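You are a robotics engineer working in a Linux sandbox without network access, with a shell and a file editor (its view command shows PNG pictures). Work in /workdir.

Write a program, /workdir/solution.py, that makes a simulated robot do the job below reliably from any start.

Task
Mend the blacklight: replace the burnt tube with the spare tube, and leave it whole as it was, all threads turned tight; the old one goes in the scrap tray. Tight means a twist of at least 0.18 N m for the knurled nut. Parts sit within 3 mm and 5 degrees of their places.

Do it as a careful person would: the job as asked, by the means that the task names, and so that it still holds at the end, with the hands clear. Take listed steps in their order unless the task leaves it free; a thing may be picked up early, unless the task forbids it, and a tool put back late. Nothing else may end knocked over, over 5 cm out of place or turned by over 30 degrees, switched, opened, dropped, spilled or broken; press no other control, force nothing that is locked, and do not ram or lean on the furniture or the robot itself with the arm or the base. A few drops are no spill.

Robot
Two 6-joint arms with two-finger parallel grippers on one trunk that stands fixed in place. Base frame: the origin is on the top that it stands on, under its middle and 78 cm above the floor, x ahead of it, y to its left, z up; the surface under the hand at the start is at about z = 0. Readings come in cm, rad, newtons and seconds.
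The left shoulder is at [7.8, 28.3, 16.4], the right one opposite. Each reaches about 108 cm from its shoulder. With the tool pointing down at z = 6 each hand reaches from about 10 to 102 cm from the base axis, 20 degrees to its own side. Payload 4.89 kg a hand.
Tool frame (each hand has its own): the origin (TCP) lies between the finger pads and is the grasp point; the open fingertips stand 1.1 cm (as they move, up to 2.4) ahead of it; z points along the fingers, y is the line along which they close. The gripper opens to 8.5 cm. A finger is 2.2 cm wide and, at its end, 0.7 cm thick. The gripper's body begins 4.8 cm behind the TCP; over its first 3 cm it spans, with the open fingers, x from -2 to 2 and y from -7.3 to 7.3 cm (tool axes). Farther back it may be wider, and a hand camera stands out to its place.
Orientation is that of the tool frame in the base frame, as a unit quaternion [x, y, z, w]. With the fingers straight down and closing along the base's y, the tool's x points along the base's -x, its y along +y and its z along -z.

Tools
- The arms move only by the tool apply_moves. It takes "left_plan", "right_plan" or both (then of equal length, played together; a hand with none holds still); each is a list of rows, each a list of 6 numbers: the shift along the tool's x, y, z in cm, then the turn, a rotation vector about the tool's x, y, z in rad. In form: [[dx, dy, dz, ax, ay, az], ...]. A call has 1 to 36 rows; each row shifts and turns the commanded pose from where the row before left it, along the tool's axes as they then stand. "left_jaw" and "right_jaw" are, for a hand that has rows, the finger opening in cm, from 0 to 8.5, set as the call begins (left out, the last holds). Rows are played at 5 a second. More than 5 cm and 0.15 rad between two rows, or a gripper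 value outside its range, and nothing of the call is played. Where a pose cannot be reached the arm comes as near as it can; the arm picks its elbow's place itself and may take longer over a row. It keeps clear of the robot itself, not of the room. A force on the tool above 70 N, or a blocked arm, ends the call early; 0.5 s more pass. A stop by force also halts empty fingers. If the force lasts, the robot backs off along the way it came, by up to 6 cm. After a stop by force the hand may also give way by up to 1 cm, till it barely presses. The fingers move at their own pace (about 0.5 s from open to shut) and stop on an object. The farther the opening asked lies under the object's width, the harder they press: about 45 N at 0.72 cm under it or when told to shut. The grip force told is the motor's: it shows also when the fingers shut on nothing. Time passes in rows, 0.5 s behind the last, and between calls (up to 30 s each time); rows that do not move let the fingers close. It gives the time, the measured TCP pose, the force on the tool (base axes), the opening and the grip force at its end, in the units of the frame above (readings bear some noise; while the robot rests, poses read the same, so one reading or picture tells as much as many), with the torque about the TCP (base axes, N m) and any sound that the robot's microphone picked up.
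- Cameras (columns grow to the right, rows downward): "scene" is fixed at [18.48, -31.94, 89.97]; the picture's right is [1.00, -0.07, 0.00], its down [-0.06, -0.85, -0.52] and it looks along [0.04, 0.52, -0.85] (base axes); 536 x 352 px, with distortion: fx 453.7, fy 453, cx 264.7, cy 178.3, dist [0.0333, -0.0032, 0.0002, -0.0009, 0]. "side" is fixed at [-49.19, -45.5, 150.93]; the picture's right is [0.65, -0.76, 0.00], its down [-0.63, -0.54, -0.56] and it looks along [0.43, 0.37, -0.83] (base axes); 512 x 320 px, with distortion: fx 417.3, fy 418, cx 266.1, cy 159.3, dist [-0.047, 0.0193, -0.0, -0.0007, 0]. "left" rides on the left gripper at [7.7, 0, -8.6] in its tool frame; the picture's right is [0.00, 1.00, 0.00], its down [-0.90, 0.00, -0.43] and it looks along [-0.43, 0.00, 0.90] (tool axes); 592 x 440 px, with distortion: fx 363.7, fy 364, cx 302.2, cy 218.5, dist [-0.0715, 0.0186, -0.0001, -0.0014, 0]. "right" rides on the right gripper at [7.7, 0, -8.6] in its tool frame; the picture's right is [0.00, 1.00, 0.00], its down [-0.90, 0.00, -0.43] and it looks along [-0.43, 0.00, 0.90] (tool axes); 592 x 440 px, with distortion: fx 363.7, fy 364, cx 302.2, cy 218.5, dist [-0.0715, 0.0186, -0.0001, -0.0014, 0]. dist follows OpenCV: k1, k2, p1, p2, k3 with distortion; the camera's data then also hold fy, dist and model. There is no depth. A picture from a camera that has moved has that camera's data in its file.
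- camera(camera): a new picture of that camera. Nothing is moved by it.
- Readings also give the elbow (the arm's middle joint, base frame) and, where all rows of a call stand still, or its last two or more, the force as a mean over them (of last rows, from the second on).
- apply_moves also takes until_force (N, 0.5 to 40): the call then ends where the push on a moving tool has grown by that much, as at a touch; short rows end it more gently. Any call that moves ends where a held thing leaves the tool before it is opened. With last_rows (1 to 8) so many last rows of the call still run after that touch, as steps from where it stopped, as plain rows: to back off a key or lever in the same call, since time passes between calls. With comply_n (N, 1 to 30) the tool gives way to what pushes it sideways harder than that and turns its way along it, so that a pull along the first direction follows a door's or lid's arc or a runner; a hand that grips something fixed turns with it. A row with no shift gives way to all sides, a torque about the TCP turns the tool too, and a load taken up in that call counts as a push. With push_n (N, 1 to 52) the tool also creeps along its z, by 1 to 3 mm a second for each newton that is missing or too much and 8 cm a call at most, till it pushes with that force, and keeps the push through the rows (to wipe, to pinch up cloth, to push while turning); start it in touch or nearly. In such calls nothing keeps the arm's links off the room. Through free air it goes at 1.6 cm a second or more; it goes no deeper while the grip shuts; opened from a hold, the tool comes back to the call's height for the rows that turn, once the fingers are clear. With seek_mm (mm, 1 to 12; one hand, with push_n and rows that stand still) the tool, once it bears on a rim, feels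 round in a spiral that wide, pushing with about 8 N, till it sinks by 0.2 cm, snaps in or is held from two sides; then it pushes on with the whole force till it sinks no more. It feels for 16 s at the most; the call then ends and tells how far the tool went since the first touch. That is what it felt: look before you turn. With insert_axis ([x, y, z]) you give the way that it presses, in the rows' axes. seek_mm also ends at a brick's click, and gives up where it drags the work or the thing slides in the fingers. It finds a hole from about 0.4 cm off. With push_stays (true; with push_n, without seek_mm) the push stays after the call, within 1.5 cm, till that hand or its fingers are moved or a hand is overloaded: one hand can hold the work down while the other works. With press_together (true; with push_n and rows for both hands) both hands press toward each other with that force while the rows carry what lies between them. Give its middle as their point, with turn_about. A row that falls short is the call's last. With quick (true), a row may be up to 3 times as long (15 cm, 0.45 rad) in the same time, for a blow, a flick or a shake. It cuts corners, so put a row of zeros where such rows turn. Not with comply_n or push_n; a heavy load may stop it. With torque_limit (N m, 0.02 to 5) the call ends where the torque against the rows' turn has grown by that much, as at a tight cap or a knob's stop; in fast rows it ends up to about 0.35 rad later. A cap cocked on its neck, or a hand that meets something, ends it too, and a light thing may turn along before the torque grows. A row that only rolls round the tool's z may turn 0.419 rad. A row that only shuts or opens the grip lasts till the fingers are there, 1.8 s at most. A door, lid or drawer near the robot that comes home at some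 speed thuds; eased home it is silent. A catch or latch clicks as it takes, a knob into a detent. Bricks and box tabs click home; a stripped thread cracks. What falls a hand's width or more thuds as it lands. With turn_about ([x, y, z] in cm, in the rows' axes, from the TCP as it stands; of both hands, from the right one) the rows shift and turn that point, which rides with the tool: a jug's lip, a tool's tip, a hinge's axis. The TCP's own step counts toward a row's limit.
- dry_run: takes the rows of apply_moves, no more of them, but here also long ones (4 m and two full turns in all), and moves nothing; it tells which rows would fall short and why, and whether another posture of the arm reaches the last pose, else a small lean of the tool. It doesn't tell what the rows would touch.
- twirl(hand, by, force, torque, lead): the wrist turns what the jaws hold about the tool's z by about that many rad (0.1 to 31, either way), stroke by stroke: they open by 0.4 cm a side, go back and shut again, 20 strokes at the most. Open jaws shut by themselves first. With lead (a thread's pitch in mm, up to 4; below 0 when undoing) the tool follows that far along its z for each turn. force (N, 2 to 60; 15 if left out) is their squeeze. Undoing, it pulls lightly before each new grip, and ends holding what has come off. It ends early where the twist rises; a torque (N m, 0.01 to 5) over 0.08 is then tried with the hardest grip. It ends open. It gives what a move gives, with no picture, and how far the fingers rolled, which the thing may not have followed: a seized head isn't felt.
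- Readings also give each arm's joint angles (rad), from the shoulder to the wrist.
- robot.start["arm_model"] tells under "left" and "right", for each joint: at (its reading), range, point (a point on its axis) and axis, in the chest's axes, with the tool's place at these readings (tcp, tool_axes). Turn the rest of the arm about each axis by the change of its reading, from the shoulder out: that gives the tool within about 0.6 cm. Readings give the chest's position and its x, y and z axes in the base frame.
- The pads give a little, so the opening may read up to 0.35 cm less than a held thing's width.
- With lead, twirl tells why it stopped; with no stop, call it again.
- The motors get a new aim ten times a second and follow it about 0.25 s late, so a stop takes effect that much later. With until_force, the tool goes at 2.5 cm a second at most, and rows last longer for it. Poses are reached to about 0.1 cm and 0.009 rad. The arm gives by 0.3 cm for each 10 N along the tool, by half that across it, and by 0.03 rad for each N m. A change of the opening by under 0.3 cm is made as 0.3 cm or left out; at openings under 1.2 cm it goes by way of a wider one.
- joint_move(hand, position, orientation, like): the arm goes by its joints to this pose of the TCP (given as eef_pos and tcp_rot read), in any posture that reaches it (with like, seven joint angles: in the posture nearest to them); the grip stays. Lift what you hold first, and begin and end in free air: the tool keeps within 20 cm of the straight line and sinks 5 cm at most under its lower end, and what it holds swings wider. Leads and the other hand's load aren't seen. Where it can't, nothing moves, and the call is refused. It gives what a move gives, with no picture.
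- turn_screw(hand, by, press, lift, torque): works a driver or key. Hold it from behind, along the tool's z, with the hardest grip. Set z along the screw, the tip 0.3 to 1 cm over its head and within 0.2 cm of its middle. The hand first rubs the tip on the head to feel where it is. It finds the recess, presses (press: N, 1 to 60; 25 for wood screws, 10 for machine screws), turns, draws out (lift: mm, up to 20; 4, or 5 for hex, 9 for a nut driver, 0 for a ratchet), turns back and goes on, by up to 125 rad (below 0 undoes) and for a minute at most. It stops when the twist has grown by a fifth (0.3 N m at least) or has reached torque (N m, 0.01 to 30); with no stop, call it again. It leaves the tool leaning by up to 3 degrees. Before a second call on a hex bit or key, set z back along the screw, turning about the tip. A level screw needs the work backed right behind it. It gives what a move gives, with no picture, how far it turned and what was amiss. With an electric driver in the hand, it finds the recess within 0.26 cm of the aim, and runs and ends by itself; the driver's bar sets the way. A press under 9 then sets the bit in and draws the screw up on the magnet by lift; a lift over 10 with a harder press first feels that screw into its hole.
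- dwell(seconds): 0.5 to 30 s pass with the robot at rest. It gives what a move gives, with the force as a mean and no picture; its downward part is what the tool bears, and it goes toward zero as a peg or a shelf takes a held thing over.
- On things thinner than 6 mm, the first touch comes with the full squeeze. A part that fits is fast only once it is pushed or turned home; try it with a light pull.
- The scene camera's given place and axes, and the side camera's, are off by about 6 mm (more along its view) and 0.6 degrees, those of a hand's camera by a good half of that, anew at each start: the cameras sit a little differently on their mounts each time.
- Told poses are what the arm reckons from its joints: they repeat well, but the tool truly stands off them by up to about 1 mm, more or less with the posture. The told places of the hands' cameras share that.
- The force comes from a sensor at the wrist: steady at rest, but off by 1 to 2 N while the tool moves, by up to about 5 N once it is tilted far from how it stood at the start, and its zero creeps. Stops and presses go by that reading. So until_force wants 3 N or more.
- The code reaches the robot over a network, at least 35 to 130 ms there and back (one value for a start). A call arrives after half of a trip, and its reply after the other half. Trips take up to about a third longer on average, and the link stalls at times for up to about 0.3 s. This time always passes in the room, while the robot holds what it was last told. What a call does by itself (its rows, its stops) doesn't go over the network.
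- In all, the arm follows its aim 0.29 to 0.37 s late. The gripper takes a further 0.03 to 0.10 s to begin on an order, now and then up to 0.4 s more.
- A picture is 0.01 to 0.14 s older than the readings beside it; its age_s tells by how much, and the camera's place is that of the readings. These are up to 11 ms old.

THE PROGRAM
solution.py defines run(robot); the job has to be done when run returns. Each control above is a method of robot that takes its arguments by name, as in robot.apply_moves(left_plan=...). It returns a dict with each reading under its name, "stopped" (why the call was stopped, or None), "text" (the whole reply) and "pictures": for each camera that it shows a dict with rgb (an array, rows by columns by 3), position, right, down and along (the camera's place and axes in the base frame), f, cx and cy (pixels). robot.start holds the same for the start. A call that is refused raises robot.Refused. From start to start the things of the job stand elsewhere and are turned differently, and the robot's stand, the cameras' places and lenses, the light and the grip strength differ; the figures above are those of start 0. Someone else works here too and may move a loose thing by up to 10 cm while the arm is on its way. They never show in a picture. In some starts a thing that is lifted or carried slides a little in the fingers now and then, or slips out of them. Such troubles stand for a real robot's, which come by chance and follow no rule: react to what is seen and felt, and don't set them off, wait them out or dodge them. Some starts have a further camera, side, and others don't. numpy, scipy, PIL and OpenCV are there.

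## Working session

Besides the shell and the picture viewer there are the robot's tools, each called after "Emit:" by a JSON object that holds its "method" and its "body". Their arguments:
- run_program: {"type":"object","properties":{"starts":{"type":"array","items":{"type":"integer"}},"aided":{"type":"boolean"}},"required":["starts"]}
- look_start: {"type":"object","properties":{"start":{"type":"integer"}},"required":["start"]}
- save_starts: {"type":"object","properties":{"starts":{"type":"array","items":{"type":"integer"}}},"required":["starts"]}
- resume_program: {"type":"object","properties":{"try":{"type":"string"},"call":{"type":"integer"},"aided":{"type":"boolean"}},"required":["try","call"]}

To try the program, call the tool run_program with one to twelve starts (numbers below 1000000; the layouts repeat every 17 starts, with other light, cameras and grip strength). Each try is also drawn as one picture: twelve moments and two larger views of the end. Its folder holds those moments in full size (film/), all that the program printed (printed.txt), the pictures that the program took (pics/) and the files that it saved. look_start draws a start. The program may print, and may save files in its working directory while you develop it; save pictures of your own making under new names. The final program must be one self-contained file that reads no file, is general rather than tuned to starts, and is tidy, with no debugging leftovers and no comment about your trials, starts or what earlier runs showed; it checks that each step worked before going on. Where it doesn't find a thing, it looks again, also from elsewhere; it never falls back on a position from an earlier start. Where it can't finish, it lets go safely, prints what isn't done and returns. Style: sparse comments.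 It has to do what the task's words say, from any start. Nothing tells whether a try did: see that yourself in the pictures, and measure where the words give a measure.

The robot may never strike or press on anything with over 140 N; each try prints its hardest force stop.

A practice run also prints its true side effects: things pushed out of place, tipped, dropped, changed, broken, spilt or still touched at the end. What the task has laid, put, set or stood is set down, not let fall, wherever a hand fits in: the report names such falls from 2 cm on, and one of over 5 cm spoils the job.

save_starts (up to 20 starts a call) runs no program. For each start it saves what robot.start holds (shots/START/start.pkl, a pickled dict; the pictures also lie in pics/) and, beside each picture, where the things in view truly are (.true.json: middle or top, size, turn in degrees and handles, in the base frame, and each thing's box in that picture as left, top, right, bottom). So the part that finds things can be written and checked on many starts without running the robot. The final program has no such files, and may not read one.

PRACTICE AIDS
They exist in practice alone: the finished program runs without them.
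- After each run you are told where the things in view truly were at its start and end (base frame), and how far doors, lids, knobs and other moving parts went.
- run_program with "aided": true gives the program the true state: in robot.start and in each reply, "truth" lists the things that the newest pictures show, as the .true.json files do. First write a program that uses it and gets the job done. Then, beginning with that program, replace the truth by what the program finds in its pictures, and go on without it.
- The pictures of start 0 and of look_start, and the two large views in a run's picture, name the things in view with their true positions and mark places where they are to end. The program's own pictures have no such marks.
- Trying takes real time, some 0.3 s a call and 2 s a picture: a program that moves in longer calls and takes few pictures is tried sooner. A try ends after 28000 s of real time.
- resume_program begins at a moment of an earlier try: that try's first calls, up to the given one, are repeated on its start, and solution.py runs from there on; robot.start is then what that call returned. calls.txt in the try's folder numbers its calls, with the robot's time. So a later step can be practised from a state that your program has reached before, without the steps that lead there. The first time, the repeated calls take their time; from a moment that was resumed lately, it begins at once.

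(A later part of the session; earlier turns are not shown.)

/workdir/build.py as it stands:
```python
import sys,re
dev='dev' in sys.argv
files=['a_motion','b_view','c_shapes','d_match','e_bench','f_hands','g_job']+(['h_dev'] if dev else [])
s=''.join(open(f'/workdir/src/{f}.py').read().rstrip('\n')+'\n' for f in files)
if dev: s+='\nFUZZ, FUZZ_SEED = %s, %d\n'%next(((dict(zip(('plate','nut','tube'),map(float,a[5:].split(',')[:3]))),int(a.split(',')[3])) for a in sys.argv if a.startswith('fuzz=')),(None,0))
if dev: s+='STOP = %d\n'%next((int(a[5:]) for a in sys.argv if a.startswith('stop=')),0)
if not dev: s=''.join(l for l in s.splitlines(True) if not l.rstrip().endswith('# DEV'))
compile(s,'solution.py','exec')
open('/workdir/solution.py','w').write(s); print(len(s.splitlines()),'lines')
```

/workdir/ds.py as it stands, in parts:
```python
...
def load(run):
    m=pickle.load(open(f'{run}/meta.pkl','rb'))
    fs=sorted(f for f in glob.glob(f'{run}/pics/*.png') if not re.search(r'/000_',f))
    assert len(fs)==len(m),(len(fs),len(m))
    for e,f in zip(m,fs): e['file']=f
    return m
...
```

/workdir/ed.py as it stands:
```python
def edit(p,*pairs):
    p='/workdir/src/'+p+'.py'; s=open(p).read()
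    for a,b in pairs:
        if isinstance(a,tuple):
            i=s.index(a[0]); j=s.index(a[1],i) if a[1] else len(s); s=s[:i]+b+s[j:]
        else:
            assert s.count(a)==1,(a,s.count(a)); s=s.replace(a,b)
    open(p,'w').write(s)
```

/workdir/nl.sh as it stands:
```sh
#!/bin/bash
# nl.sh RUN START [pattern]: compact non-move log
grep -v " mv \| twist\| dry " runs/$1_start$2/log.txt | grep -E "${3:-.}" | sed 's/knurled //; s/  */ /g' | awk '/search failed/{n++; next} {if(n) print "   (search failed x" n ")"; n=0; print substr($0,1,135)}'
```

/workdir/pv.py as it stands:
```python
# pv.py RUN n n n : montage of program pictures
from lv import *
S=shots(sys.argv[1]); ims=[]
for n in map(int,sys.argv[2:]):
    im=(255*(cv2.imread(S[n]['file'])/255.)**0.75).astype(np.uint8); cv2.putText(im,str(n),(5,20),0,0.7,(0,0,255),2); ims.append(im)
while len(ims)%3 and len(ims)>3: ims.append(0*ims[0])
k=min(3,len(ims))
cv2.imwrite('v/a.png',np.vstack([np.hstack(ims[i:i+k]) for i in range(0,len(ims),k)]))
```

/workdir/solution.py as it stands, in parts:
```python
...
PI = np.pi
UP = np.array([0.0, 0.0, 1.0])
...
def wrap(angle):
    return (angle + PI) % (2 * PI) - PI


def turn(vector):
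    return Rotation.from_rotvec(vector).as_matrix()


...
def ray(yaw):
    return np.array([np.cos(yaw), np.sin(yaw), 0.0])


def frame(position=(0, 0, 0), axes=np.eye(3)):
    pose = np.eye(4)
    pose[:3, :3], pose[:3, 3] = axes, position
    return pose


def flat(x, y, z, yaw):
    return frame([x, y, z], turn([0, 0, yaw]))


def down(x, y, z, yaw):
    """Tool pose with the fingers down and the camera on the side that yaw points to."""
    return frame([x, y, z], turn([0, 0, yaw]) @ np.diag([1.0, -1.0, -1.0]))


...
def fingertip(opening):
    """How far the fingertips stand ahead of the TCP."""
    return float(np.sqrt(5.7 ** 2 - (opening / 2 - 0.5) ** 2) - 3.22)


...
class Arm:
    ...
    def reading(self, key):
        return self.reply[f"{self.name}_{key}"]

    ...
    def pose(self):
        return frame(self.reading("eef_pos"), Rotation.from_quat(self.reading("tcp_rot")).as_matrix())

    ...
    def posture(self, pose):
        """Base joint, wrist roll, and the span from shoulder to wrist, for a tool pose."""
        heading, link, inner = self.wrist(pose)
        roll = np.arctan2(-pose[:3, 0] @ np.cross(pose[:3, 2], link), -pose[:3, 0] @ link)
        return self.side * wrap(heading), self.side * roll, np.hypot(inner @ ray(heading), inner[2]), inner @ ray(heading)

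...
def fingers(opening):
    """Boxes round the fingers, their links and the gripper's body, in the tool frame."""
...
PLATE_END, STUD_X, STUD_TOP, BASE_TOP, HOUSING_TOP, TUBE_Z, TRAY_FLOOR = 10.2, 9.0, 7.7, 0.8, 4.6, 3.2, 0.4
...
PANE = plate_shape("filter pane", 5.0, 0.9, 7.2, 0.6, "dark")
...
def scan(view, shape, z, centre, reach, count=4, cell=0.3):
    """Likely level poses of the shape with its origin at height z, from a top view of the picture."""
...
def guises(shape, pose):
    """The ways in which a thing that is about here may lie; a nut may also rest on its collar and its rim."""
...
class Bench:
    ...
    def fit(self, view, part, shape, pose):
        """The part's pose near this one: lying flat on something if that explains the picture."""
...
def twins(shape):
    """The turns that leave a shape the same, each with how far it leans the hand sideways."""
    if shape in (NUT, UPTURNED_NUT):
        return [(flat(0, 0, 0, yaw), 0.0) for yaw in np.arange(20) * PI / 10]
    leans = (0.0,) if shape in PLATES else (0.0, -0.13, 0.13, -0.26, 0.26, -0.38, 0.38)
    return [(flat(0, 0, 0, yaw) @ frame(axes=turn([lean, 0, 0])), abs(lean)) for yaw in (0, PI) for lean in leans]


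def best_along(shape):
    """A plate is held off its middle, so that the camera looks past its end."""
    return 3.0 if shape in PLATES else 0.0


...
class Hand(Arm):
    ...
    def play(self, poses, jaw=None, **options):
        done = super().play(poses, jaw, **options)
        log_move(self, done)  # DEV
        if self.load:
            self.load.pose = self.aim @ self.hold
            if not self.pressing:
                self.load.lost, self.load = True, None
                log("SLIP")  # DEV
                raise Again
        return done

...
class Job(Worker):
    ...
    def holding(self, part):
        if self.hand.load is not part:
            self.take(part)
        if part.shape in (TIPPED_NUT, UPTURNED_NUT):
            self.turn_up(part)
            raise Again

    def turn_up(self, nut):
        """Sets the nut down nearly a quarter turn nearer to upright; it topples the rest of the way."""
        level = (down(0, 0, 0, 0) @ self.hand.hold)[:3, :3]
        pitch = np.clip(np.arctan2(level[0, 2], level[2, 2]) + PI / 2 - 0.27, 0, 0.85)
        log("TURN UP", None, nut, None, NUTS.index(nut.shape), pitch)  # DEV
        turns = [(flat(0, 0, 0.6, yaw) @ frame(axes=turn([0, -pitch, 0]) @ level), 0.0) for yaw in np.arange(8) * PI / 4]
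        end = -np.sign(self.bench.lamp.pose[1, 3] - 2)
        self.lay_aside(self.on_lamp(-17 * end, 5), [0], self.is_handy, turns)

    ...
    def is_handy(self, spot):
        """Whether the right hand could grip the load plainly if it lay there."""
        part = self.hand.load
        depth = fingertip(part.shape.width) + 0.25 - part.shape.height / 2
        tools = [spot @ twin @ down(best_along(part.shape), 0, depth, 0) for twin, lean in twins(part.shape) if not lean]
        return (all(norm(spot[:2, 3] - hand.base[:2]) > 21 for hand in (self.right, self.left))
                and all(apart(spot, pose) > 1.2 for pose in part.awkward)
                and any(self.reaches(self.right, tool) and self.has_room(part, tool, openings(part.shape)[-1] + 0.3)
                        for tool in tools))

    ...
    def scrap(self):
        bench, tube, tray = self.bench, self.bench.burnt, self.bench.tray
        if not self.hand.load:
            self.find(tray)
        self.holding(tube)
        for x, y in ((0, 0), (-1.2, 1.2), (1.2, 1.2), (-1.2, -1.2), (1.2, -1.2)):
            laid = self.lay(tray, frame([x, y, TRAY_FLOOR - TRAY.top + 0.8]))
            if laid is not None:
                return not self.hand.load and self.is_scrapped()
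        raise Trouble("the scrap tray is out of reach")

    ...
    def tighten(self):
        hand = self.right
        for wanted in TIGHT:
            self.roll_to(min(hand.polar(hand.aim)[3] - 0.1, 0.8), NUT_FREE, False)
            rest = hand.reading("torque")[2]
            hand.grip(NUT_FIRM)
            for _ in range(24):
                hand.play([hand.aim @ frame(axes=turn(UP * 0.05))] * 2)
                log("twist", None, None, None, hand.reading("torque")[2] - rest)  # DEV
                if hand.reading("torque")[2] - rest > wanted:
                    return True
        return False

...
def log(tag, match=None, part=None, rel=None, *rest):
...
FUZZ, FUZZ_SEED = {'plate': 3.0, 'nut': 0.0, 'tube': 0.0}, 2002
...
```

```bash
cd /workdir; for s in 20 22 26 27; do echo start $s; awk '/STEP screw/{if(l)print "  last twist",l; l=""} /twist/{l=$3} END{print "  last twist",l}' runs/029_start$s/log.txt; grep -c "FUZZ DROP" runs/029_start$s/log.txt; grep -E "CAUGHT|NOT ENG|MISSED|NO GRASP|DRAG|TURN UP" runs/029_start$s/log.txt | cut -c1-60; done; awk '/STEP screw/{f=1} f' runs/029_start20/log.txt | grep -v " mv \|twist" | cut -c1-150; ls runs/029_start20; cat runs/029_start20/printed.txt
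```

```text
start 20
  last twist 0.400
  last twist 0.360
9
 220.4 TURN UP knurled nut 2 0.700
 245.5 TURN UP knurled nut 1 0.850
 660.6 MISSED tube guard
 670.9 MISSED tube guard
 680.6 MISSED tube guard
 690.9 MISSED tube guard
 701.0 MISSED tube guard
 811.5 MISSED tube guard
 964.6 MISSED lamp bezel
start 22
  last twist 0.360
  last twist 0.340
9
start 26
  last twist 0.380
  last twist 0.380
9
start 27
  last twist 0.350
  last twist 0.420
9
 996.3 STEP screw a nut on tight
 996.3 grasp knurled nut right 0.000 3.700 [ 0.   -0.    1.87]
 999.3 track knurled nut/U #161 ok e0.83 c0.97 s1.00 at [26.18 14.43  0.8 ] y-90.0 t0.0 ERR [0.08 0.03 0.  ] 0.0 tt0
1007.3 hold knurled nut/U #162 ok e0.74 c0.97 s0.62 at [26.18 14.45  4.67] y-90.0 t0.2 ERR [-0.02  0.15 -0.03] 0.0 tt0 rel [-0.02 -0.01  2.01]
1010.6 hold knurled nut/U #163 ok e0.62 c0.97 s0.65 at [18.03  9.03  9.47] y48.1 t0.0 ERR [-0.07  0.03 -0.13] 0.0 tt0 rel [-0.   -0.01  2.04]
1010.6 lamp blacklight #163 ok e0.89 c0.64 s1.00 at [18. -0.  0.] y-90.2 t0.0 ERR [ 0. -0.  0.] -0.2 tt0
1013.5 hold knurled nut/U #164 ok e0.57 c0.97 s0.64 at [18.05  9.04  9.19] y48.0 t0.0 ERR [-0.05 -0.06 -0.21] 0.0 tt0 rel [ 0.03 -0.01  2.06]
1013.5 lamp blacklight #164 ok e0.92 c0.62 s1.00 at [18.01 -0.03  0.  ] y-90.2 t0.0 ERR [ 0.01 -0.03  0.  ] -0.2 tt0
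1074.0 lamp blacklight #165 ok e0.86 c0.82 s0.92 at [18.01 -0.    0.  ] y-90.2 t0.0 ERR [ 0.01 -0.    0.  ] -0.2 tt0
1074.0 seated? knurled nut/U #165 ok e0.75 c0.97 s1.00 at [18.05  8.99  7.92] y-90.2 t0.0 ERR [ 0.05 -0.01  0.02] -0.0 tt0 rel [0.01 0.01 0.02]
1074.0 STEP screw a nut on tight
1074.0 grasp knurled nut right 0.000 3.700 [ 0.   -0.    1.87]
1077.4 track knurled nut/U #166 ok e0.85 c0.97 s1.00 at [ 33.4  -14.69   0.8 ] y-90.0 t0.0 ERR [0.   0.11 0.  ] -0.0 tt0
1085.4 hold knurled nut/U #167 ok e0.71 c0.97 s0.62 at [ 33.47 -14.65   4.73] y-90.0 t0.1 ERR [ 0.07  0.15 -0.07] -0.0 tt0 rel [-0.05 -0.08  1.96]
1088.5 hold knurled nut/U #168 ok e0.62 c0.97 s0.65 at [18.02 -9.03  9.52] y33.8 t0.0 ERR [-0.08  0.07 -0.08] -0.0 tt0 rel [-0.03 -0.02  1.97]
1088.5 lamp blacklight #168 ok e0.86 c0.84 s0.58 at [18.    0.06  0.  ] y-90.2 t0.0 ERR [-0.    0.06  0.  ] -0.2 tt0
1091.2 hold knurled nut/U #169 ok e0.63 c0.97 s0.68 at [18.03 -8.91  9.18] y33.8 t0.1 ERR [-0.07 -0.01 -0.12] -0.0 tt0 rel [ 0.02 -0.01  1.99]
1091.2 lamp blacklight #169 ok e0.85 c0.81 s0.58 at [18.    0.06  0.  ] y-90.2 t0.0 ERR [-0.    0.06  0.  ] -0.2 tt0
1155.1 lamp blacklight #170 ok e0.85 c0.84 s0.90 at [18.01  0.07  0.  ] y-90.2 t0.0 ERR [0.01 0.07 0.  ] -0.2 tt0
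1155.1 seated? knurled nut/U #170 ok e0.80 c0.97 s1.00 at [17.97 -8.9   7.96] y-90.2 t0.0 ERR [-0.03  0.1   0.06] -0.0 tt0 rel [-0.02 -0.    0.06]
1155.1 STEP check the result
1160.1 search blacklight #171 ok e0.88 c0.92 s1.00 at [17.87  0.14  0.  ] y89.9 t0.0 ERR [-0.13  0.14  0.  ] -0.1 tt0
1168.0 search scrap tray #172 ok e0.66 c0.99 s1.00 at [ 25.14 -28.93   1.3 ] y90.0 t0.0 ERR [0.14 0.07 0.  ] 0.0 tt0
1168.0 track burnt tube #172 ok e0.58 c0.70 s1.00 at [ 25.   -28.89   1.2 ] y-89.7 t0.0 ERR [-0.    0.11  0.  ] 0.3 tt1
calls.txt
film
film.png
log.txt
meta.pkl
pics
printed.txt
solution.py
The blacklight is mended and the burnt tube lies in the scrap tray.
```

```bash
cd /workdir && awk '$1>=640 && $1<=725' runs/029_start20/log.txt | grep -v " dry " | cut -c1-175 | sed 's/  */ /g' | head -48; awk '$1>=950 && $1<=975' runs/029_start20/log.txt | grep -v " dry " | cut -c1-175 | sed 's/  */ /g'
```

```text
 640.2 mv r [21.97 -3. 11.04] y-90 e[-0.03 -0.02 0.01] F[-0.3 0.6 0.1] T[-0.09 -0.03 -0.04] o5.32 g0.1 
 640.2 SLIP
 642.8 mv r [23.06 0.01 26.01] y-0 e[ 0. -0. 0.01] F[-0.05 0.24 -0.1 ] T[-0.07 0.01 -0.05] o8.53 g0.2 
 642.8 search tube guard #91 ok e0.70 c0.99 s1.00 at [23.04 0.34 2.28] y-89.6 t51.4 ERR [-0.16 0.04 -0.02] 0.4 tt45
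 642.8 refresh filter pane #91 ok e0.89 c0.88 s0.87 at [27.87 0.19 1.25] y-88.9 t0.0 ERR [-0.03 0.09 -0.05] 0.1 tt180
 642.8 refresh knurled nut/U #91 ok e0.75 c0.97 s0.83 at [ 33.33 -14.68 0.8 ] y-90.0 t0.0 ERR [-0.07 0.12 0. ] -0.0 tt0
 642.8 refresh knurled nut/U #91 ok e0.84 c0.97 s1.00 at [26.11 14.43 0.8 ] y-90.0 t0.0 ERR [0.01 0.03 0. ] 0.0 tt0
 642.8 grasp tube guard right 4.216 3.300 [-0.27 -8.9 2.81]
 654.5 mv r [26.23 -8.64 11.49] y0 e[ 0. -0. -0.] F[-0.1 0.7 0.8] T[-0.07 -0.06 0.02] o3.35 g0.0 
 654.5 track tube guard #92 BAD e0.70 c0.61 s0.80 at [23.12 0.3 2.27] y-87.7 t52.3 ERR [-0.08 0. -0.03] 2.3 tt45
 656.1 mv r [25.48 -8.33 7.97] y2 e[-0.02 0.02 0. ] F[0.6 0.5 0.4] T[-0.02 0.06 0. ] o3.32 g0.2 
 658.4 mv r [24.63 -8.41 5.2 ] y2 e[0.03 0.05 0.08] F[0.2 0.4 0. ] T[-0.02 -0.01 0.03] o3.32 g0.2 
 659.5 mv r [24.63 -8.41 5.2 ] y2 e[0.03 0.05 0.07] F[0.3 0.42 0.1 ] T[-0.06 -0.01 0.04] o2.32 g0.0 
 660.6 mv r [24.63 -8.42 5.19] y2 e[0.02 0.03 0.05] F[0.28 0.43 0.12] T[-0.04 -0.02 0.04] o3.32 g0.1 
 660.6 MISSED tube guard
 661.9 mv r [26.24 -8.6 11.51] y1 e[0.01 0.03 0.02] F[ 0. 0.6 -0.5] T[-0.07 0.02 0. ] o3.35 g0.1 
 661.9 track tube guard #93 BAD e0.71 c0.61 s0.80 at [23.16 0.29 2.28] y-87.6 t53.3 ERR [-0.04 0.09 -0.02] 2.4 tt45
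 661.9 grasp tube guard right 4.595 3.300 [-0.56 -8.9 2.87]
 664.2 mv r [24.44 -8.26 14.02] y2 e[ 0.05 -0.01 0.02] F[ 0.41 0.33 -0.51] T[-0.03 0.04 -0.03] o3.32 g0.0 
 664.2 track tube guard #94 ok e0.60 c0.99 s0.86 at [23.05 0.31 2.33] y-88.6 t55.0 ERR [-0.15 0.11 0.03] 1.4 tt45
 666.0 mv r [24.15 -8.41 8.42] y1 e[-0.01 -0. 0.02] F[ 0.2 0.3 -0.4] T[-0.04 0. -0.02] o3.32 g0.0 
 668.3 mv r [24. -8.47 5.38] y1 e[ 0.01 0.02 -0.02] F[0.1 0.1 0.1] T[ 0. 0.01 -0.02] o3.32 g0.0 
 669.9 mv r [24. -8.47 5.39] y1 e[ 0.01 0.02 -0.01] F[0.21 0.47 0.11] T[-0.06 0.04 -0.01] o2.32 g0.2 STOP stopped in row 1 (right hand): the held thing left the tool; 
 670.9 mv r [24. -8.47 5.39] y1 e[ 0. 0. -0.] F[ 0.27 0.4 -0.01] T[-0.06 0.04 -0.01] o3.32 g0.1 
 670.9 MISSED tube guard
 672.2 mv r [24.37 -8.22 13.99] y2 e[-0. 0.01 -0.01] F[ 0.2 0.4 -1. ] T[-0.04 0.02 -0.04] o3.32 g0.1 
 672.2 track tube guard #95 ok e0.61 c0.99 s0.85 at [23.22 0.09 2.55] y-89.7 t53.4 ERR [-0.08 0.09 0.35] 0.3 tt42
 672.2 grasp tube guard right 4.241 3.300 [-0.27 -8.9 2.81]
 674.6 mv r [26.71 -8.64 11.94] y-0 e[ 0. -0.01 0.02] F[0.5 1.1 0.2] T[-0.11 0.04 0.04] o3.32 g0.1 
 674.6 track tube guard #96 BAD e0.74 c0.61 s0.82 at [23.23 0.05 2.23] y-88.3 t53.1 ERR [-0.07 0.05 0.03] 1.7 tt42
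 676.1 mv r [25.6 -8.67 7.9 ] y1 e[-0. -0.03 -0. ] F[0.6 0.9 0.2] T[-0.07 0.07 0.02] o3.32 g0.0 
 678.4 mv r [24.63 -8.7 5.09] y1 e[-0.01 0.03 0.02] F[0.2 0.8 0.5] T[-0.08 -0.01 0.03] o3.32 g0.0 
 679.5 mv r [24.63 -8.71 5.09] y1 e[-0.01 0.01 0.02] F[0.38 0.83 0.34] T[-0.09 -0.01 0.04] o2.32 g0.0 
 680.6 mv r [24.63 -8.7 5.09] y1 e[-0.01 0.02 0.01] F[0.36 0.84 0.34] T[-0.05 0.02 0.03] o3.32 g0.2 
 680.6 MISSED tube guard
 681.9 mv r [26.69 -8.67 11.97] y0 e[-0.01 -0.04 0.05] F[ 0.4 0.7 -0.3] T[-0.04 0.06 0. ] o3.32 g0.0 
 681.9 track tube guard #97 BAD e0.74 c0.65 s0.82 at [23.26 0.04 2.24] y-88.3 t53.0 ERR [-0.04 0.04 0.04] 1.7 tt42
 681.9 grasp tube guard right 4.592 3.300 [-0.56 8.9 2.87]
 684.4 mv r [23.77 9.24 13.99] y2 e[-0.01 -0.01 -0.01] F[ 0.07 0.87 -0.64] T[ 0.03 0.01 -0.04] o3.32 g0.0 
 684.4 track tube guard #98 ok e0.62 c0.99 s0.93 at [23.25 0.07 2.54] y-90.2 t52.0 ERR [-0.05 0.07 0.34] -0.2 tt42
 686.2 mv r [23.95 8.91 8.44] y-0 e[ 0.05 -0.02 -0. ] F[ 0. 0.5 -0.6] T[-0.06 0.01 -0.02] o3.32 g0.1 
 688.5 mv r [23.91 8.91 5.52] y-0 e[ 0.04 -0.04 0.06] F[ 0.2 0.3 -0.1] T[-0.01 0.03 -0.03] o3.32 g0.2 
 689.6 mv r [23.91 8.91 5.52] y-0 e[ 0.03 -0.04 0.05] F[ 0.16 0.52 -0.17] T[-0.09 0.04 -0.04] o2.32 g0.1 
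 690.9 mv r [23.9 8.91 5.52] y-0 e[ 0.02 -0.03 0.04] F[ 0.17 0.53 -0.19] T[-0.05 -0.01 -0.04] o3.32 g0.1 
 690.9 MISSED tube guard
 692.2 mv r [23.73 9.26 14.04] y2 e[-0.04 0.01 0.03] F[ 0.4 0.4 -1.1] T[-0.04 0.05 -0.04] o3.32 g0.0 
 692.2 track tube guard #99 ok e0.62 c0.99 s0.94 at [23.27 0.07 2.58] y-90.3 t51.8 ERR [-0.03 0.07 0.38] -0.3 tt42
 692.2 grasp tube guard right 4.579 3.300 [-0.56 -8.9 2.87]
 951.0 mv r [29. 0.16 26.03] y0 e[-0. -0. 0.] F[ 0.17 0.57 -0.47] T[-0.08 0.09 -0.05] o8.53 g0.2 
 951.0 search lamp bezel #149 ok e0.76 c0.99 s1.00 at [28.22 -0. 0.4 ] y89.8 t0.0
 951.0 refresh knurled nut/U #149 ok e0.74 c0.97 s1.00 at [ 33.38 -14.68 0.8 ] y-90.0 t0.0
 951.0 refresh knurled nut/U #149 ok e0.78 c0.97 s1.00 at [26.13 14.48 0.8 ] y-90.0 t0.0
 951.0 grasp lamp bezel right 0.000 5.400 [-3. -0. 2.07]
 957.7 mv r [28.26 -3.01 14.03] y-91 e[ 0.02 -0.01 0.02] F[ 0.34 0.81 -0.94] T[-0.07 0.05 -0.02] o5.4 g0.1 
 957.7 track lamp bezel #150 ok e0.70 c0.99 s1.00 at [28.22 -0.07 0.4 ] y-90.1 t0.0
 959.5 mv r [28.18 -3.05 5.44] y-90 e[-0.01 0.01 -0.02] F[ 0. 0.7 -0.1] T[-0.08 0. -0.03] o5.4 g0.0 
 962.0 mv r [28.21 -3.04 2.76] y-90 e[ 0. 0.02 -0. ] F[ 0.2 0.7 -0.2] T[-0.07 0.04 -0.04] o5.4 g0.3 STOP stopped in row 8 (right hand): the force on the tool changed
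 963.1 mv r [28.25 -3. 2.87] y-90 e[0.04 0.06 0.11] F[0.21 0.43 3.49] T[-0.15 0.18 0. ] o4.12 g0.5 
 964.6 mv r [28.25 -3. 2.87] y-90 e[0. 0.01 0.01] F[ 0.24 0.72 -0.36] T[-0.09 0.05 -0.01] o5.4 g0.1 
 964.6 MISSED lamp bezel
 966.2 mv r [28.09 -3.08 13.89] y-90 e[-0.04 -0.03 -0.06] F[-0.1 0.7 -0.8] T[-0.09 -0.01 -0.05] o5.4 g0.0 
 966.2 track lamp bezel #151 BAD e0.46 c0.99 s1.00 at [26.8 0.78 0.4 ] y-88.8 t0.0
 969.3 mv r [29.19 -0.03 25.94] y0 e[-0.01 0.01 -0.04] F[ 0.13 0.61 -0.31] T[-0.09 0.06 -0.06] o8.53 g0.0 
 969.3 search lamp bezel #152 ok e0.78 c0.99 s1.00 at [26.86 -2.59 0.4 ] y90.8 t0.0
 969.3 refresh knurled nut/U #152 ok e0.73 c0.97 s1.00 at [ 33.37 -14.71 0.8 ] y-90.0 t0.0
 969.3 refresh knurled nut/U #152 ok e0.75 c0.97 s1.00 at [26.1 14.44 0.8 ] y-90.0 t0.0
 969.3 grasp lamp bezel right 0.001 5.400 [-3. -0. 2.07]
 974.5 mv r [26.89 -5.61 13.98] y-89 e[-0.01 -0.01 -0.02] F[ 0.58 0.7 -1.17] T[-0.09 0.05 -0.04] o5.4 g0.0 
 974.5 track lamp bezel #153 ok e0.67 c0.99 s1.00 at [26.85 -2.58 0.4 ] y-88.8 t0.0
```

```bash
cd /workdir && cat > /tmp/e.py <<'E'
from ed import edit
edit('f_hands',
('''    width = PLATE_END - shape.window
    floor, leans = (0.1, [0.3, 0.6, 0.9]) if shape is PANE else (0.25 - shape.top, [0, 0.3, 0.6, 0.9])
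''','''    width, air = PLATE_END - shape.window, 0.6 * abs(pose[2, 1])
    floor, leans = (0.1, [0.3, 0.6, 0.9]) if shape is PANE else (0.25 - shape.top - air, [0, 0.3, 0.6, 0.9])
'''))
E
PYTHONPATH=. python3 /tmp/e.py && python3 build.py && awk 'length>120{print FILENAME":"FNR": "$0}' src/[a-g]_*.py; cat > unused.py <<'E'
import ast,re,collections
s=open('solution.py').read(); t=ast.parse(s)
names=collections.Counter(re.findall(r'[A-Za-z_]\w*',s))
print('used once:',[n for n,c in names.items() if c==1 and any(getattr(x,'name',None)==n or (isinstance(x,ast.Name) and x.id==n and isinstance(x.ctx,ast.Store)) or (isinstance(x,ast.Attribute) and x.attr==n and isinstance(x.ctx,ast.Store)) for x in ast.walk(t))])
for f in ast.walk(t):
    if isinstance(f,ast.FunctionDef):
        st={x.id for x in ast.walk(f) if isinstance(x,ast.Name) and isinstance(x.ctx,ast.Store)}|{a.arg for a in f.args.args}
        ld={x.id for x in ast.walk(f) if isinstance(x,ast.Name) and isinstance(x.ctx,ast.Load)}
        if st-ld-{'_','self'}: print(f.name,st-ld-{'_','self'})
E
python3 unused.py; grep -n "log\b\|log(\|log_\|truth\|open(\|DEV\|start [0-9]" solution.py; grep -n "#" solution.py | grep -v "# -----"
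```

```text
1945 lines
src/a_motion.py:138:         return self.side * wrap(heading), self.side * roll, np.hypot(inner @ ray(heading), inner[2]), inner @ ray(heading)
src/e_bench.py:311:                 fits += [self.fit(view, part, *guise) for pose in scan(view, shape, top + shape.height / 2, centre, reach)
src/g_job.py:95:         turns = [(flat(0, 0, 0.6, yaw) @ frame(axes=turn([0, -pitch, 0]) @ level), 0.0) for yaw in np.arange(8) * PI / 4]
src/g_job.py:111:         tools = [spot @ twin @ down(best_along(part.shape), 0, depth, 0) for twin, lean in twins(part.shape) if not lean]
used once: ['numpy']
turn_up {'nut'}
scrap {'bench'}
319:        level = np.log(self.rgb + 14)
339:        r, g, b = np.moveaxis(np.log((self.rgb + 8) / (grey + 8)), 2, 0)
357:        self.colours["glass"] = np.maximum(self.colours["purple"], over(light, 0.2, 0.2))  # or its glare
702:    if shape is PANE and abs(pose[2, 2]) < 0.6:  # on edge, its glass hardly shows a colour
1132:LEVELS = (4.0, 8.7, 9.7, 12.0, 19.0)  # heights at which a load may be carried
1133:LANE_X = 22.0  # detours pass here, between the robot and the leaflet
1436:            elif grasp.width > RAIL_OPENING and not bench.track(hand.look(), part):  # a standing plate is edge-on here
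1605:TIGHT = (0.32, 0.3, 0.27, 0.25, 0.23)  # N m, asked of each new grip; the fingers slip at about this
1900:        # Gripping the nut draws the lamp along, so it is gripped just where it was undone.
```

```bash
cd /workdir && cat > /tmp/e.py <<'E'
from ed import edit
edit('a_motion',
('''        """Base joint, wrist roll, and the span from shoulder to wrist, for a tool pose."""
''','''        """For a tool pose: base joint, wrist roll, the span from shoulder to wrist, and its level part."""
'''),
('''        return self.side * wrap(heading), self.side * roll, np.hypot(inner @ ray(heading), inner[2]), inner @ ray(heading)
''','''        ahead = inner @ ray(heading)
        return self.side * wrap(heading), self.side * roll, np.hypot(ahead, inner[2]), ahead
'''))
edit('e_bench',
('''                fits += [self.fit(view, part, *guise) for pose in scan(view, shape, top + shape.height / 2, centre, reach)
                         for guise in guises(shape, pose)]
''','''                poses = scan(view, shape, top + shape.height / 2, centre, reach)
                fits += [self.fit(view, part, *guise) for pose in poses for guise in guises(shape, pose)]
'''))
edit('f_hands',
('''                self.load.lost, self.load = True, None
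''','''                print(f"The {self.load.name} slipped out of the fingers.")
                self.load.lost, self.load = True, None
'''))
edit('g_job',
('self.turn_up(part)','self.turn_up()'),
('''    def turn_up(self, nut):
        """Sets the nut down''','''    def turn_up(self):
        """Sets the held nut down'''),
('''        log("TURN UP", None, nut, None, NUTS.index(nut.shape), pitch)  # DEV
        turns = [(flat(0, 0, 0.6, yaw) @ frame(axes=turn([0, -pitch, 0]) @ level), 0.0) for yaw in np.arange(8) * PI / 4]
''','''        log("TURN UP", None, self.hand.load, None, NUTS.index(self.hand.load.shape), pitch)  # DEV
        pitched = frame(axes=turn([0, -pitch, 0]) @ level)
        turns = [(flat(0, 0, 0.6, yaw) @ pitched, 0.0) for yaw in np.arange(8) * PI / 4]
'''),
('''        depth = fingertip(part.shape.width) + 0.25 - part.shape.height / 2
        tools = [spot @ twin @ down(best_along(part.shape), 0, depth, 0) for twin, lean in twins(part.shape) if not lean]
''','''        grip = down(best_along(part.shape), 0, fingertip(part.shape.width) + 0.25 - part.shape.height / 2, 0)
        tools = [spot @ twin @ grip for twin, lean in twins(part.shape) if not lean]
'''),
('''        bench, tube, tray = self.bench, self.bench.burnt, self.bench.tray
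''','''        tube, tray = self.bench.burnt, self.bench.tray
'''),
('''                log("twist", None, None, None, hand.reading("torque")[2] - rest)  # DEV
                if hand.reading("torque")[2] - rest > wanted:
                    return True
''','''                twist = hand.reading("torque")[2] - rest
                log("twist", None, None, None, twist)  # DEV
                if twist > wanted:
                    print(f"A nut is tightened to {twist:.2f} N m.")
                    return True
'''))
E
PYTHONPATH=. python3 /tmp/e.py && python3 build.py && python3 unused.py && awk 'length>120' solution.py | wc -l && python3 -c "import runpy; runpy.run_path('solution.py'); print('loads')" && python3 build.py dev fuzz=0.35,0.3,0.4,11 && tail -2 solution.py
```

```text
1950 lines
used once: ['numpy']
0
loads
2105 lines
FUZZ, FUZZ_SEED = {'plate': 0.35, 'nut': 0.3, 'tube': 0.4}, 11
STOP = 0
```

Emit:
{"method": "run_program", "body": {"starts": [1,6,10,13,16,20], "aided": true}}

```text
start 1: the program ran to its end; ended at 1374 s after 1675 calls; force stops 0; side effects: none; picture: runs/030_start1/film.png
truly, at the start (base frame, cm): tube guard middle [13.0, 5.0, 5.0], turned -90.0 degrees; filter pane middle [13.0, 5.0, 5.8], turned -90.0 degrees; lamp bezel middle [13.0, 5.0, 6.7], turned -90.0 degrees; spare tube middle [24.8, 26.2, 1.2], turned -41.0 degrees; knurled nut middle [13.0, 14.0, 7.9], turned -90.0 degrees; knurled nut middle [13.0, -4.0, 7.9], turned -90.0 degrees; scrap top [20.0, -24.0, 0.4], turned -90.0 degrees; leaflet middle [39.1, -4.9, 13.3], turned -96.0 degrees
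truly, at the end (base frame, cm): tube guard middle [13.1, 4.8, 5.0], turned -90.0 degrees; filter pane middle [13.1, 4.8, 5.9], turned -90.0 degrees; lamp bezel middle [13.1, 4.8, 6.7], turned -90.0 degrees; spare tube middle [24.8, 26.2, 1.2], turned -41.0 degrees; knurled nut middle [5.1, 30.9, 1.3], turned 135.0 degrees; knurled nut middle [21.4, -9.6, 0.8], turned -42.0 degrees; scrap top [20.0, -24.0, 0.4], turned -90.0 degrees; leaflet middle [39.1, -4.9, 13.3], turned -96.0 degrees; blacklight housing middle [13.1, 4.9, 3.9], turned -90.0 degrees
The knurled nut slipped out of the fingers.
Stopped, because the knurled nut could not be gripped. Not done: take a nut off; take the lamp bezel off; take the filter pane off; take the tube guard off; put the burnt tube in the scrap tray; fit the spare tube; put the tube guard back; put the filter pane back; put the lamp bezel back; screw a nut on tight; screw a nut on tight; check the result.

start 6: the program ran to its end; ended at 961 s after 669 calls; force stops 0; side effects: none; picture: runs/030_start6/film.png
truly, at the start (base frame, cm): tube guard middle [13.0, 15.0, 5.0], turned -90.0 degrees; filter pane middle [13.0, 15.0, 5.8], turned -90.0 degrees; lamp bezel middle [13.0, 15.0, 6.7], turned -90.0 degrees; spare tube middle [25.7, 51.0, 0.8], turned -88.0 degrees; knurled nut middle [13.0, 24.0, 7.9], turned -90.0 degrees; knurled nut middle [13.0, 6.0, 7.9], turned -90.0 degrees; scrap top [20.0, -14.0, 0.4], turned -90.0 degrees
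truly, at the end (base frame, cm): tube guard middle [13.0, 14.8, 5.0], turned -90.0 degrees; filter pane middle [13.0, 14.8, 5.8], turned -90.0 degrees; lamp bezel middle [12.9, 14.8, 6.7], turned -90.0 degrees; spare tube middle [12.9, 14.8, 3.2], turned 90.0 degrees; knurled nut middle [13.0, 23.8, 7.9], turned 103.0 degrees; knurled nut middle [12.9, 5.8, 7.9], turned -26.0 degrees; burnt tube middle [20.1, -13.5, 1.2], turned -89.0 degrees; scrap top [20.0, -14.0, 0.4], turned -90.0 degrees; scrap tray middle [20.0, -14.0, 1.3], turned -90.0 degrees; leaflet middle [38.9, 10.2, 13.3], turned -84.0 degrees; blacklight housing middle [12.9, 14.8, 3.9], turned -90.0 degrees
The knurled nut slipped out of the fingers.
The filter pane slipped out of the fingers.
The tube guard slipped out of the fingers.
The filter pane slipped out of the fingers.
The knurled nut slipped out of the fingers.
A nut is tightened to 0.33 N m.
A nut is tightened to 0.33 N m.
The blacklight is mended and the burnt tube lies in the scrap tray.

start 10: the program ran to its end; ended at 782 s after 385 calls; force stops 0; side effects: none; picture: runs/030_start10/film.png
truly, at the start (base frame, cm): tube guard middle [13.0, 15.0, 5.0], turned -90.0 degrees; filter pane middle [13.0, 15.0, 5.8], turned -90.0 degrees; lamp bezel middle [13.0, 15.0, 6.7], turned -90.0 degrees; spare tube middle [3.2, 21.4, 0.8], turned 90.0 degrees; knurled nut middle [13.0, 24.0, 7.9], turned -90.0 degrees; knurled nut middle [13.0, 6.0, 7.9], turned -90.0 degrees; scrap top [20.0, -14.0, 0.4], turned -90.0 degrees; tube cradle middle [21.0, 43.0, 1.1], turned -90.0 degrees; leaflet middle [36.6, 21.8, 13.3], turned -91.0 degrees
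truly, at the end (base frame, cm): 
The lamp bezel slipped out of the fingers.
The filter pane slipped out of the fingers.
The spare tube slipped out of the fingers.
Stopped, because the spare tube could not be gripped. Not done: fit the spare tube; put the tube guard back; put the filter pane back; put the lamp bezel back; screw a nut on tight; screw a nut on tight; check the result.

start 13: the program ran to its end; ended at 751 s after 454 calls; force stops 0; side effects: none; picture: runs/030_start13/film.png
truly, at the start (base frame, cm): tube guard middle [18.0, -10.0, 5.0], turned -90.0 degrees; filter pane middle [18.0, -10.0, 5.8], turned -90.0 degrees; lamp bezel middle [18.0, -10.0, 6.7], turned -90.0 degrees; spare tube middle [22.5, 19.1, 1.1], turned 7.0 degrees; knurled nut middle [18.0, -1.0, 7.9], turned -90.0 degrees; knurled nut middle [18.0, -19.0, 7.9], turned -90.0 degrees; leaflet middle [42.6, -13.2, 13.3], turned -87.0 degrees; scrap tray middle [25.0, -39.0, 1.3], turned -90.0 degrees; blacklight housing middle [18.0, -10.0, 3.9], turned -90.0 degrees
truly, at the end (base frame, cm): tube guard middle [18.0, -9.8, 5.0], turned -90.0 degrees; filter pane middle [18.0, -9.8, 5.8], turned -90.0 degrees; lamp bezel middle [18.0, -9.8, 6.7], turned -90.0 degrees; spare tube middle [17.9, -9.8, 3.2], turned 90.0 degrees; knurled nut middle [18.0, -0.8, 7.9], turned -58.0 degrees; knurled nut middle [17.9, -18.8, 7.9], turned 119.0 degrees; burnt tube middle [25.3, -39.0, 1.2], turned -91.0 degrees; scrap top [25.0, -39.0, 0.4], turned -90.0 degrees; scrap tray middle [25.0, -39.0, 1.3], turned -90.0 degrees; leaflet middle [42.6, -13.2, 13.3], turned -87.0 degrees; blacklight housing middle [17.9, -9.8, 3.9], turned -90.0 degrees
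The knurled nut slipped out of the fingers.
The spare tube slipped out of the fingers.
The tube guard slipped out of the fingers.
The lamp bezel slipped out of the fingers.
A nut is tightened to 0.35 N m.
A nut is tightened to 0.35 N m.
The blacklight is mended and the burnt tube lies in the scrap tray.

start 16: the program ran to its end; ended at 704 s after 414 calls; force stops 0; side effects: none; picture: runs/030_start16/film.png
truly, at the start (base frame, cm): tube guard middle [13.0, 0.0, 5.0], turned -90.0 degrees; filter pane middle [13.0, 0.0, 5.8], turned -90.0 degrees; lamp bezel middle [13.0, 0.0, 6.7], turned -90.0 degrees; spare tube middle [5.6, 19.5, 0.8], turned -3.0 degrees; knurled nut middle [13.0, 9.0, 7.9], turned -90.0 degrees; knurled nut middle [13.0, -9.0, 7.9], turned -90.0 degrees; scrap top [20.0, -29.0, 0.4], turned -90.0 degrees; leaflet middle [39.1, -3.8, 13.3], turned -86.0 degrees
truly, at the end (base frame, cm): tube guard middle [13.0, 0.0, 5.0], turned -90.0 degrees; filter pane middle [13.1, -0.1, 5.8], turned -90.0 degrees; lamp bezel middle [13.1, -0.1, 6.7], turned -90.0 degrees; spare tube middle [13.0, -0.1, 3.2], turned 90.0 degrees; knurled nut middle [13.1, 8.9, 7.9], turned -24.0 degrees; knurled nut middle [13.0, -9.1, 7.9], turned -37.0 degrees; burnt tube middle [20.4, -28.5, 1.2], turned -90.0 degrees; scrap top [20.0, -29.0, 0.4], turned -90.0 degrees; leaflet middle [39.1, -3.8, 13.3], turned -86.0 degrees; blacklight housing middle [13.0, -0.1, 3.9], turned -90.0 degrees
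The knurled nut slipped out of the fingers.
The filter pane slipped out of the fingers.
The tube guard slipped out of the fingers.
The lamp bezel slipped out of the fingers.
A nut is tightened to 0.40 N m.
A nut is tightened to 0.33 N m.
The blacklight is mended and the burnt tube lies in the scrap tray.

start 20: the program ran to its end; ended at 790 s after 476 calls; force stops 0; side effects: none; picture: runs/030_start20/film.png
truly, at the start (base frame, cm): tube guard middle [18.0, 0.0, 5.0], turned -90.0 degrees; filter pane middle [18.0, 0.0, 5.8], turned -90.0 degrees; lamp bezel middle [18.0, 0.0, 6.7], turned -90.0 degrees; spare tube middle [23.6, 30.1, 1.1], turned -176.0 degrees; knurled nut middle [18.0, 9.0, 7.9], turned -90.0 degrees; knurled nut middle [18.0, -9.0, 7.9], turned -90.0 degrees; scrap top [25.0, -29.0, 0.4], turned -90.0 degrees; leaflet middle [44.3, 1.6, 13.3], turned -82.0 degrees; blacklight housing middle [18.0, 0.0, 3.9], turned -90.0 degrees
truly, at the end (base frame, cm): tube guard middle [18.0, 0.0, 5.0], turned -90.0 degrees; filter pane middle [18.0, 0.0, 5.8], turned -90.0 degrees; lamp bezel middle [18.0, 0.0, 6.7], turned -90.0 degrees; spare tube middle [18.0, 0.0, 3.2], turned -90.0 degrees; knurled nut middle [18.0, 9.0, 7.9], turned -144.0 degrees; knurled nut middle [18.0, -9.0, 7.9], turned 101.0 degrees; burnt tube middle [25.0, -29.2, 1.2], turned -90.0 degrees; scrap top [25.1, -29.4, 0.4], turned -91.0 degrees; scrap tray middle [25.1, -29.4, 1.3], turned -91.0 degrees; blacklight housing middle [18.0, 0.0, 3.9], turned -90.0 degrees; leaflet middle [44.4, 1.6, 13.3], turned -82.0 degrees
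The lamp bezel slipped out of the fingers.
The knurled nut slipped out of the fingers.
The knurled nut slipped out of the fingers.
A nut is tightened to 0.34 N m.
The knurled nut slipped out of the fingers.
A nut is tightened to 0.35 N m.
The blacklight is mended and the burnt tube lies in the scrap tray.
```

```bash
cd /workdir; ./nl.sh 030 10 | awk '/STEP fit the spare/{f=1} f' | head -34 | cut -c1-140; grep -c " dry " runs/030_start10/log.txt; echo; ./nl.sh 030 1 | awk '/FUZZ/{f=1} f' | head -24 | cut -c1-140
```

```text
 386.0 STEP fit the spare tube
 386.0 grasp spare tube right 0.001 3.400 [ 0. -0. 1.92]
 391.6 track spare tube #48 ok e0.59 c0.81 s1.00 at [ 3.23 21.33 0.8 ] y-89.7 t0.0
 398.9 hold spare tube #49 ok e0.71 c0.81 s0.55 at [ 3.27 21.33 4.66] y-89.9 t2.9 rel [ 0.02 -0.03 2.12]
 398.9 FUZZ DROP spare tube [ 8.99 17.61 9.65] 6.797 11.648
 403.2 SLIP
   (search failed x1)
 416.7 search spare tube #51 ok e0.58 c0.76 s1.00 at [ 8.95 17.71 2.38] y-90.3 t3.1
 416.7 refresh tube guard #51 ok e0.63 c0.99 s1.00 at [22.61 15.04 2.1 ] y-90.4 t0.0
 416.7 refresh nut/U #51 ok e0.81 c0.97 s1.00 at [20.99 29.2 0.8 ] y-126.0 t0.0
 416.7 NO GRASP spare tube
 433.4 leaflet leaflet #52 ok e0.57 c0.68 s1.00 at [36.67 21.87 0. ] y-91.1 t0.0
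 436.7 track spare tube #53 BAD e0.54 c0.41 s1.00 at [ 9.02 17.7 2.03] y-89.8 t2.0
   (search failed x1)
 449.4 search spare tube #55 ok e0.60 c0.87 s1.00 at [ 8.96 17.71 2.12] y-90.3 t2.7
 449.4 refresh tube guard #55 ok e0.64 c0.99 s1.00 at [22.61 15.01 2.1 ] y-90.5 t0.0
 449.4 refresh nut/U #55 ok e0.84 c0.97 s1.00 at [20.99 29.17 0.8 ] y-126.0 t0.0
 449.4 NO GRASP spare tube
 465.0 leaflet leaflet #56 ok e0.54 c0.72 s1.00 at [36.62 21.71 0. ] y-91.0 t0.0
 468.3 track spare tube #57 BAD e0.51 c0.27 s1.00 at [ 8.89 17.78 1.6 ] y-90.0 t0.0
   (search failed x1)
 480.8 search spare tube #59 ok e0.60 c0.87 s1.00 at [ 8.97 17.73 2.14] y-90.3 t2.8
 480.8 refresh tube guard #59 ok e0.64 c0.99 s1.00 at [22.63 15.04 2.1 ] y-90.5 t0.0
 480.8 refresh nut/U #59 ok e0.83 c0.97 s1.00 at [20.99 29.2 0.8 ] y-126.0 t0.0
 480.8 NO GRASP spare tube
 496.1 leaflet leaflet #60 ok e0.55 c0.62 s1.00 at [36.66 21.93 0. ] y-91.0 t0.0
 499.4 track spare tube #61 BAD e0.55 c0.36 s1.00 at [ 9.01 17.67 1.96] y-89.8 t2.1
   (search failed x1)
 511.2 search spare tube #63 ok e0.60 c0.77 s1.00 at [ 8.97 17.67 2.12] y-90.0 t0.2
 511.2 refresh tube guard #63 ok e0.64 c0.99 s1.00 at [22.64 15.03 2.1 ] y-90.6 t0.0
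 511.2 refresh nut/U #63 ok e0.82 c0.97 s1.00 at [21. 29.2 0.8] y-126.0 t0.0
 511.2 NO GRASP spare tube
 527.0 leaflet leaflet #64 ok e0.57 c0.64 s1.00 at [36.68 21.89 0. ] y-91.0 t0.0
 530.2 track spare tube #65 BAD e0.50 c0.37 s1.00 at [ 9.01 17.62 2.01] y-90.6 t0.1
0
```

```bash
cd /workdir && python3 pv.py 030_start10 50 51 53 52; ./nl.sh 030 1 | awk '/SLIP/{f=1} f' | head -22 | cut -c1-140; grep -B4 SLIP runs/030_start1/log.txt | cut -c1-200
```

```text
 193.1 SLIP
 195.0 search nut/T #19 ok e0.59 c0.71 s1.00 at [ 5.6 30.55 1.3 ] y42.9 t0.0 ERR [ 0.5 -0.35 0. ] 0.0 tt90
 279.7 NO GRASP nut
 281.9 leaflet leaflet #20 ok e0.75 c0.79 s0.88 at [39.26 -4.9 0. ] y-96.0 t0.0 ERR [ 0.16 0. -13.3 ] -0.0 tt0
 285.4 search nut/T #21 ok e0.64 c0.98 s1.00 at [ 5.14 30.83 1.3 ] y-134.7 t0.0 ERR [ 0.04 -0.07 0. ] -0.0 tt90
 334.5 NO GRASP nut
 348.0 leaflet leaflet #22 ok e0.75 c0.74 s0.89 at [39.26 -4.92 0. ] y-96.0 t0.0 ERR [ 0.16 -0.02 -13.3 ] -0.0 tt0
 351.5 search nut/T #23 ok e0.67 c0.96 s1.00 at [ 5.15 30.83 1.3 ] y-134.8 t0.0 ERR [ 0.05 -0.07 0. ] -0.0 tt90
 401.6 NO GRASP nut
 415.0 leaflet leaflet #24 ok e0.75 c0.82 s0.88 at [39.25 -4.9 0. ] y-96.0 t0.0 ERR [ 0.15 -0. -13.3 ] -0.0 tt0
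 418.4 search nut/T #25 ok e0.66 c0.94 s1.00 at [ 5.2 30.85 1.3 ] y-130.8 t0.0 ERR [ 0.1 -0.05 0. ] -0.0 tt90
 467.6 NO GRASP nut
 480.9 leaflet leaflet #26 ok e0.76 c0.80 s0.88 at [39.28 -4.9 0. ] y-96.0 t0.0 ERR [ 0.18 -0. -13.3 ] -0.0 tt0
 484.4 search nut/T #27 ok e0.65 c0.98 s1.00 at [ 5.16 30.82 1.3 ] y-134.0 t0.0 ERR [ 0.06 -0.08 0. ] -0.0 tt90
 536.1 NO GRASP nut
 549.5 leaflet leaflet #28 ok e0.74 c0.80 s0.88 at [39.27 -4.92 0. ] y-96.0 t0.0 ERR [ 0.17 -0.02 -13.3 ] -0.0 tt0
   (search failed x17)
 733.2 search nut/T #46 ok e0.64 c0.98 s1.00 at [ 5.15 30.85 1.3 ] y-135.4 t0.0 ERR [ 0.05 -0.05 0. ] 0.0 tt90
 782.8 NO GRASP nut
 796.3 leaflet leaflet #47 ok e0.73 c0.79 s0.87 at [39.27 -4.93 0. ] y-96.0 t0.0 ERR [ 0.17 -0.03 -13.3 ] -0.0 tt0
 799.8 search nut/T #48 ok e0.61 c0.96 s1.00 at [ 5.19 30.84 1.3 ] y-134.2 t0.0 ERR [ 0.09 -0.06 0. ] -0.0 tt90
 848.3 NO GRASP nut
 189.3    mv r [13.13 13.76 11.09] y55 e[ 0.04 -0.01  0.01] F[-0.1  0.4 -1.2] T[-0.07 -0.01 -0.01] o2.52 g19.0  
 191.4    mv r [13.08 13.77 11.4 ] y55 e[-0.01 -0.    0.02] F[ 0.1  0.5 -0.1] T[-0.04  0.07  0.02] o2.52 g7.5 STOP stopped in row 2 (right hand): the held thing left the tool; the commanded pose is no
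 191.4 hold knurled nut/U #18 ok e0.63 c0.97 s0.77 at [13.22 13.8   8.5 ] y55.1 t0.1 ERR [ 0.12 -0.1   0.1 ] -0.0 tt0 rel [0.1  0.09 2.87]
 193.1    mv r [13.08 13.81 12.38] y15 e[-0.01  0.04  0.  ] F[-0.1  0.2 -0.3] T[-0.03 -0.02 -0.01] o2.35 g0.1 STOP stopped in row 4 (right hand): the held thing left the tool; the commanded pose is no
 193.1 SLIP
```

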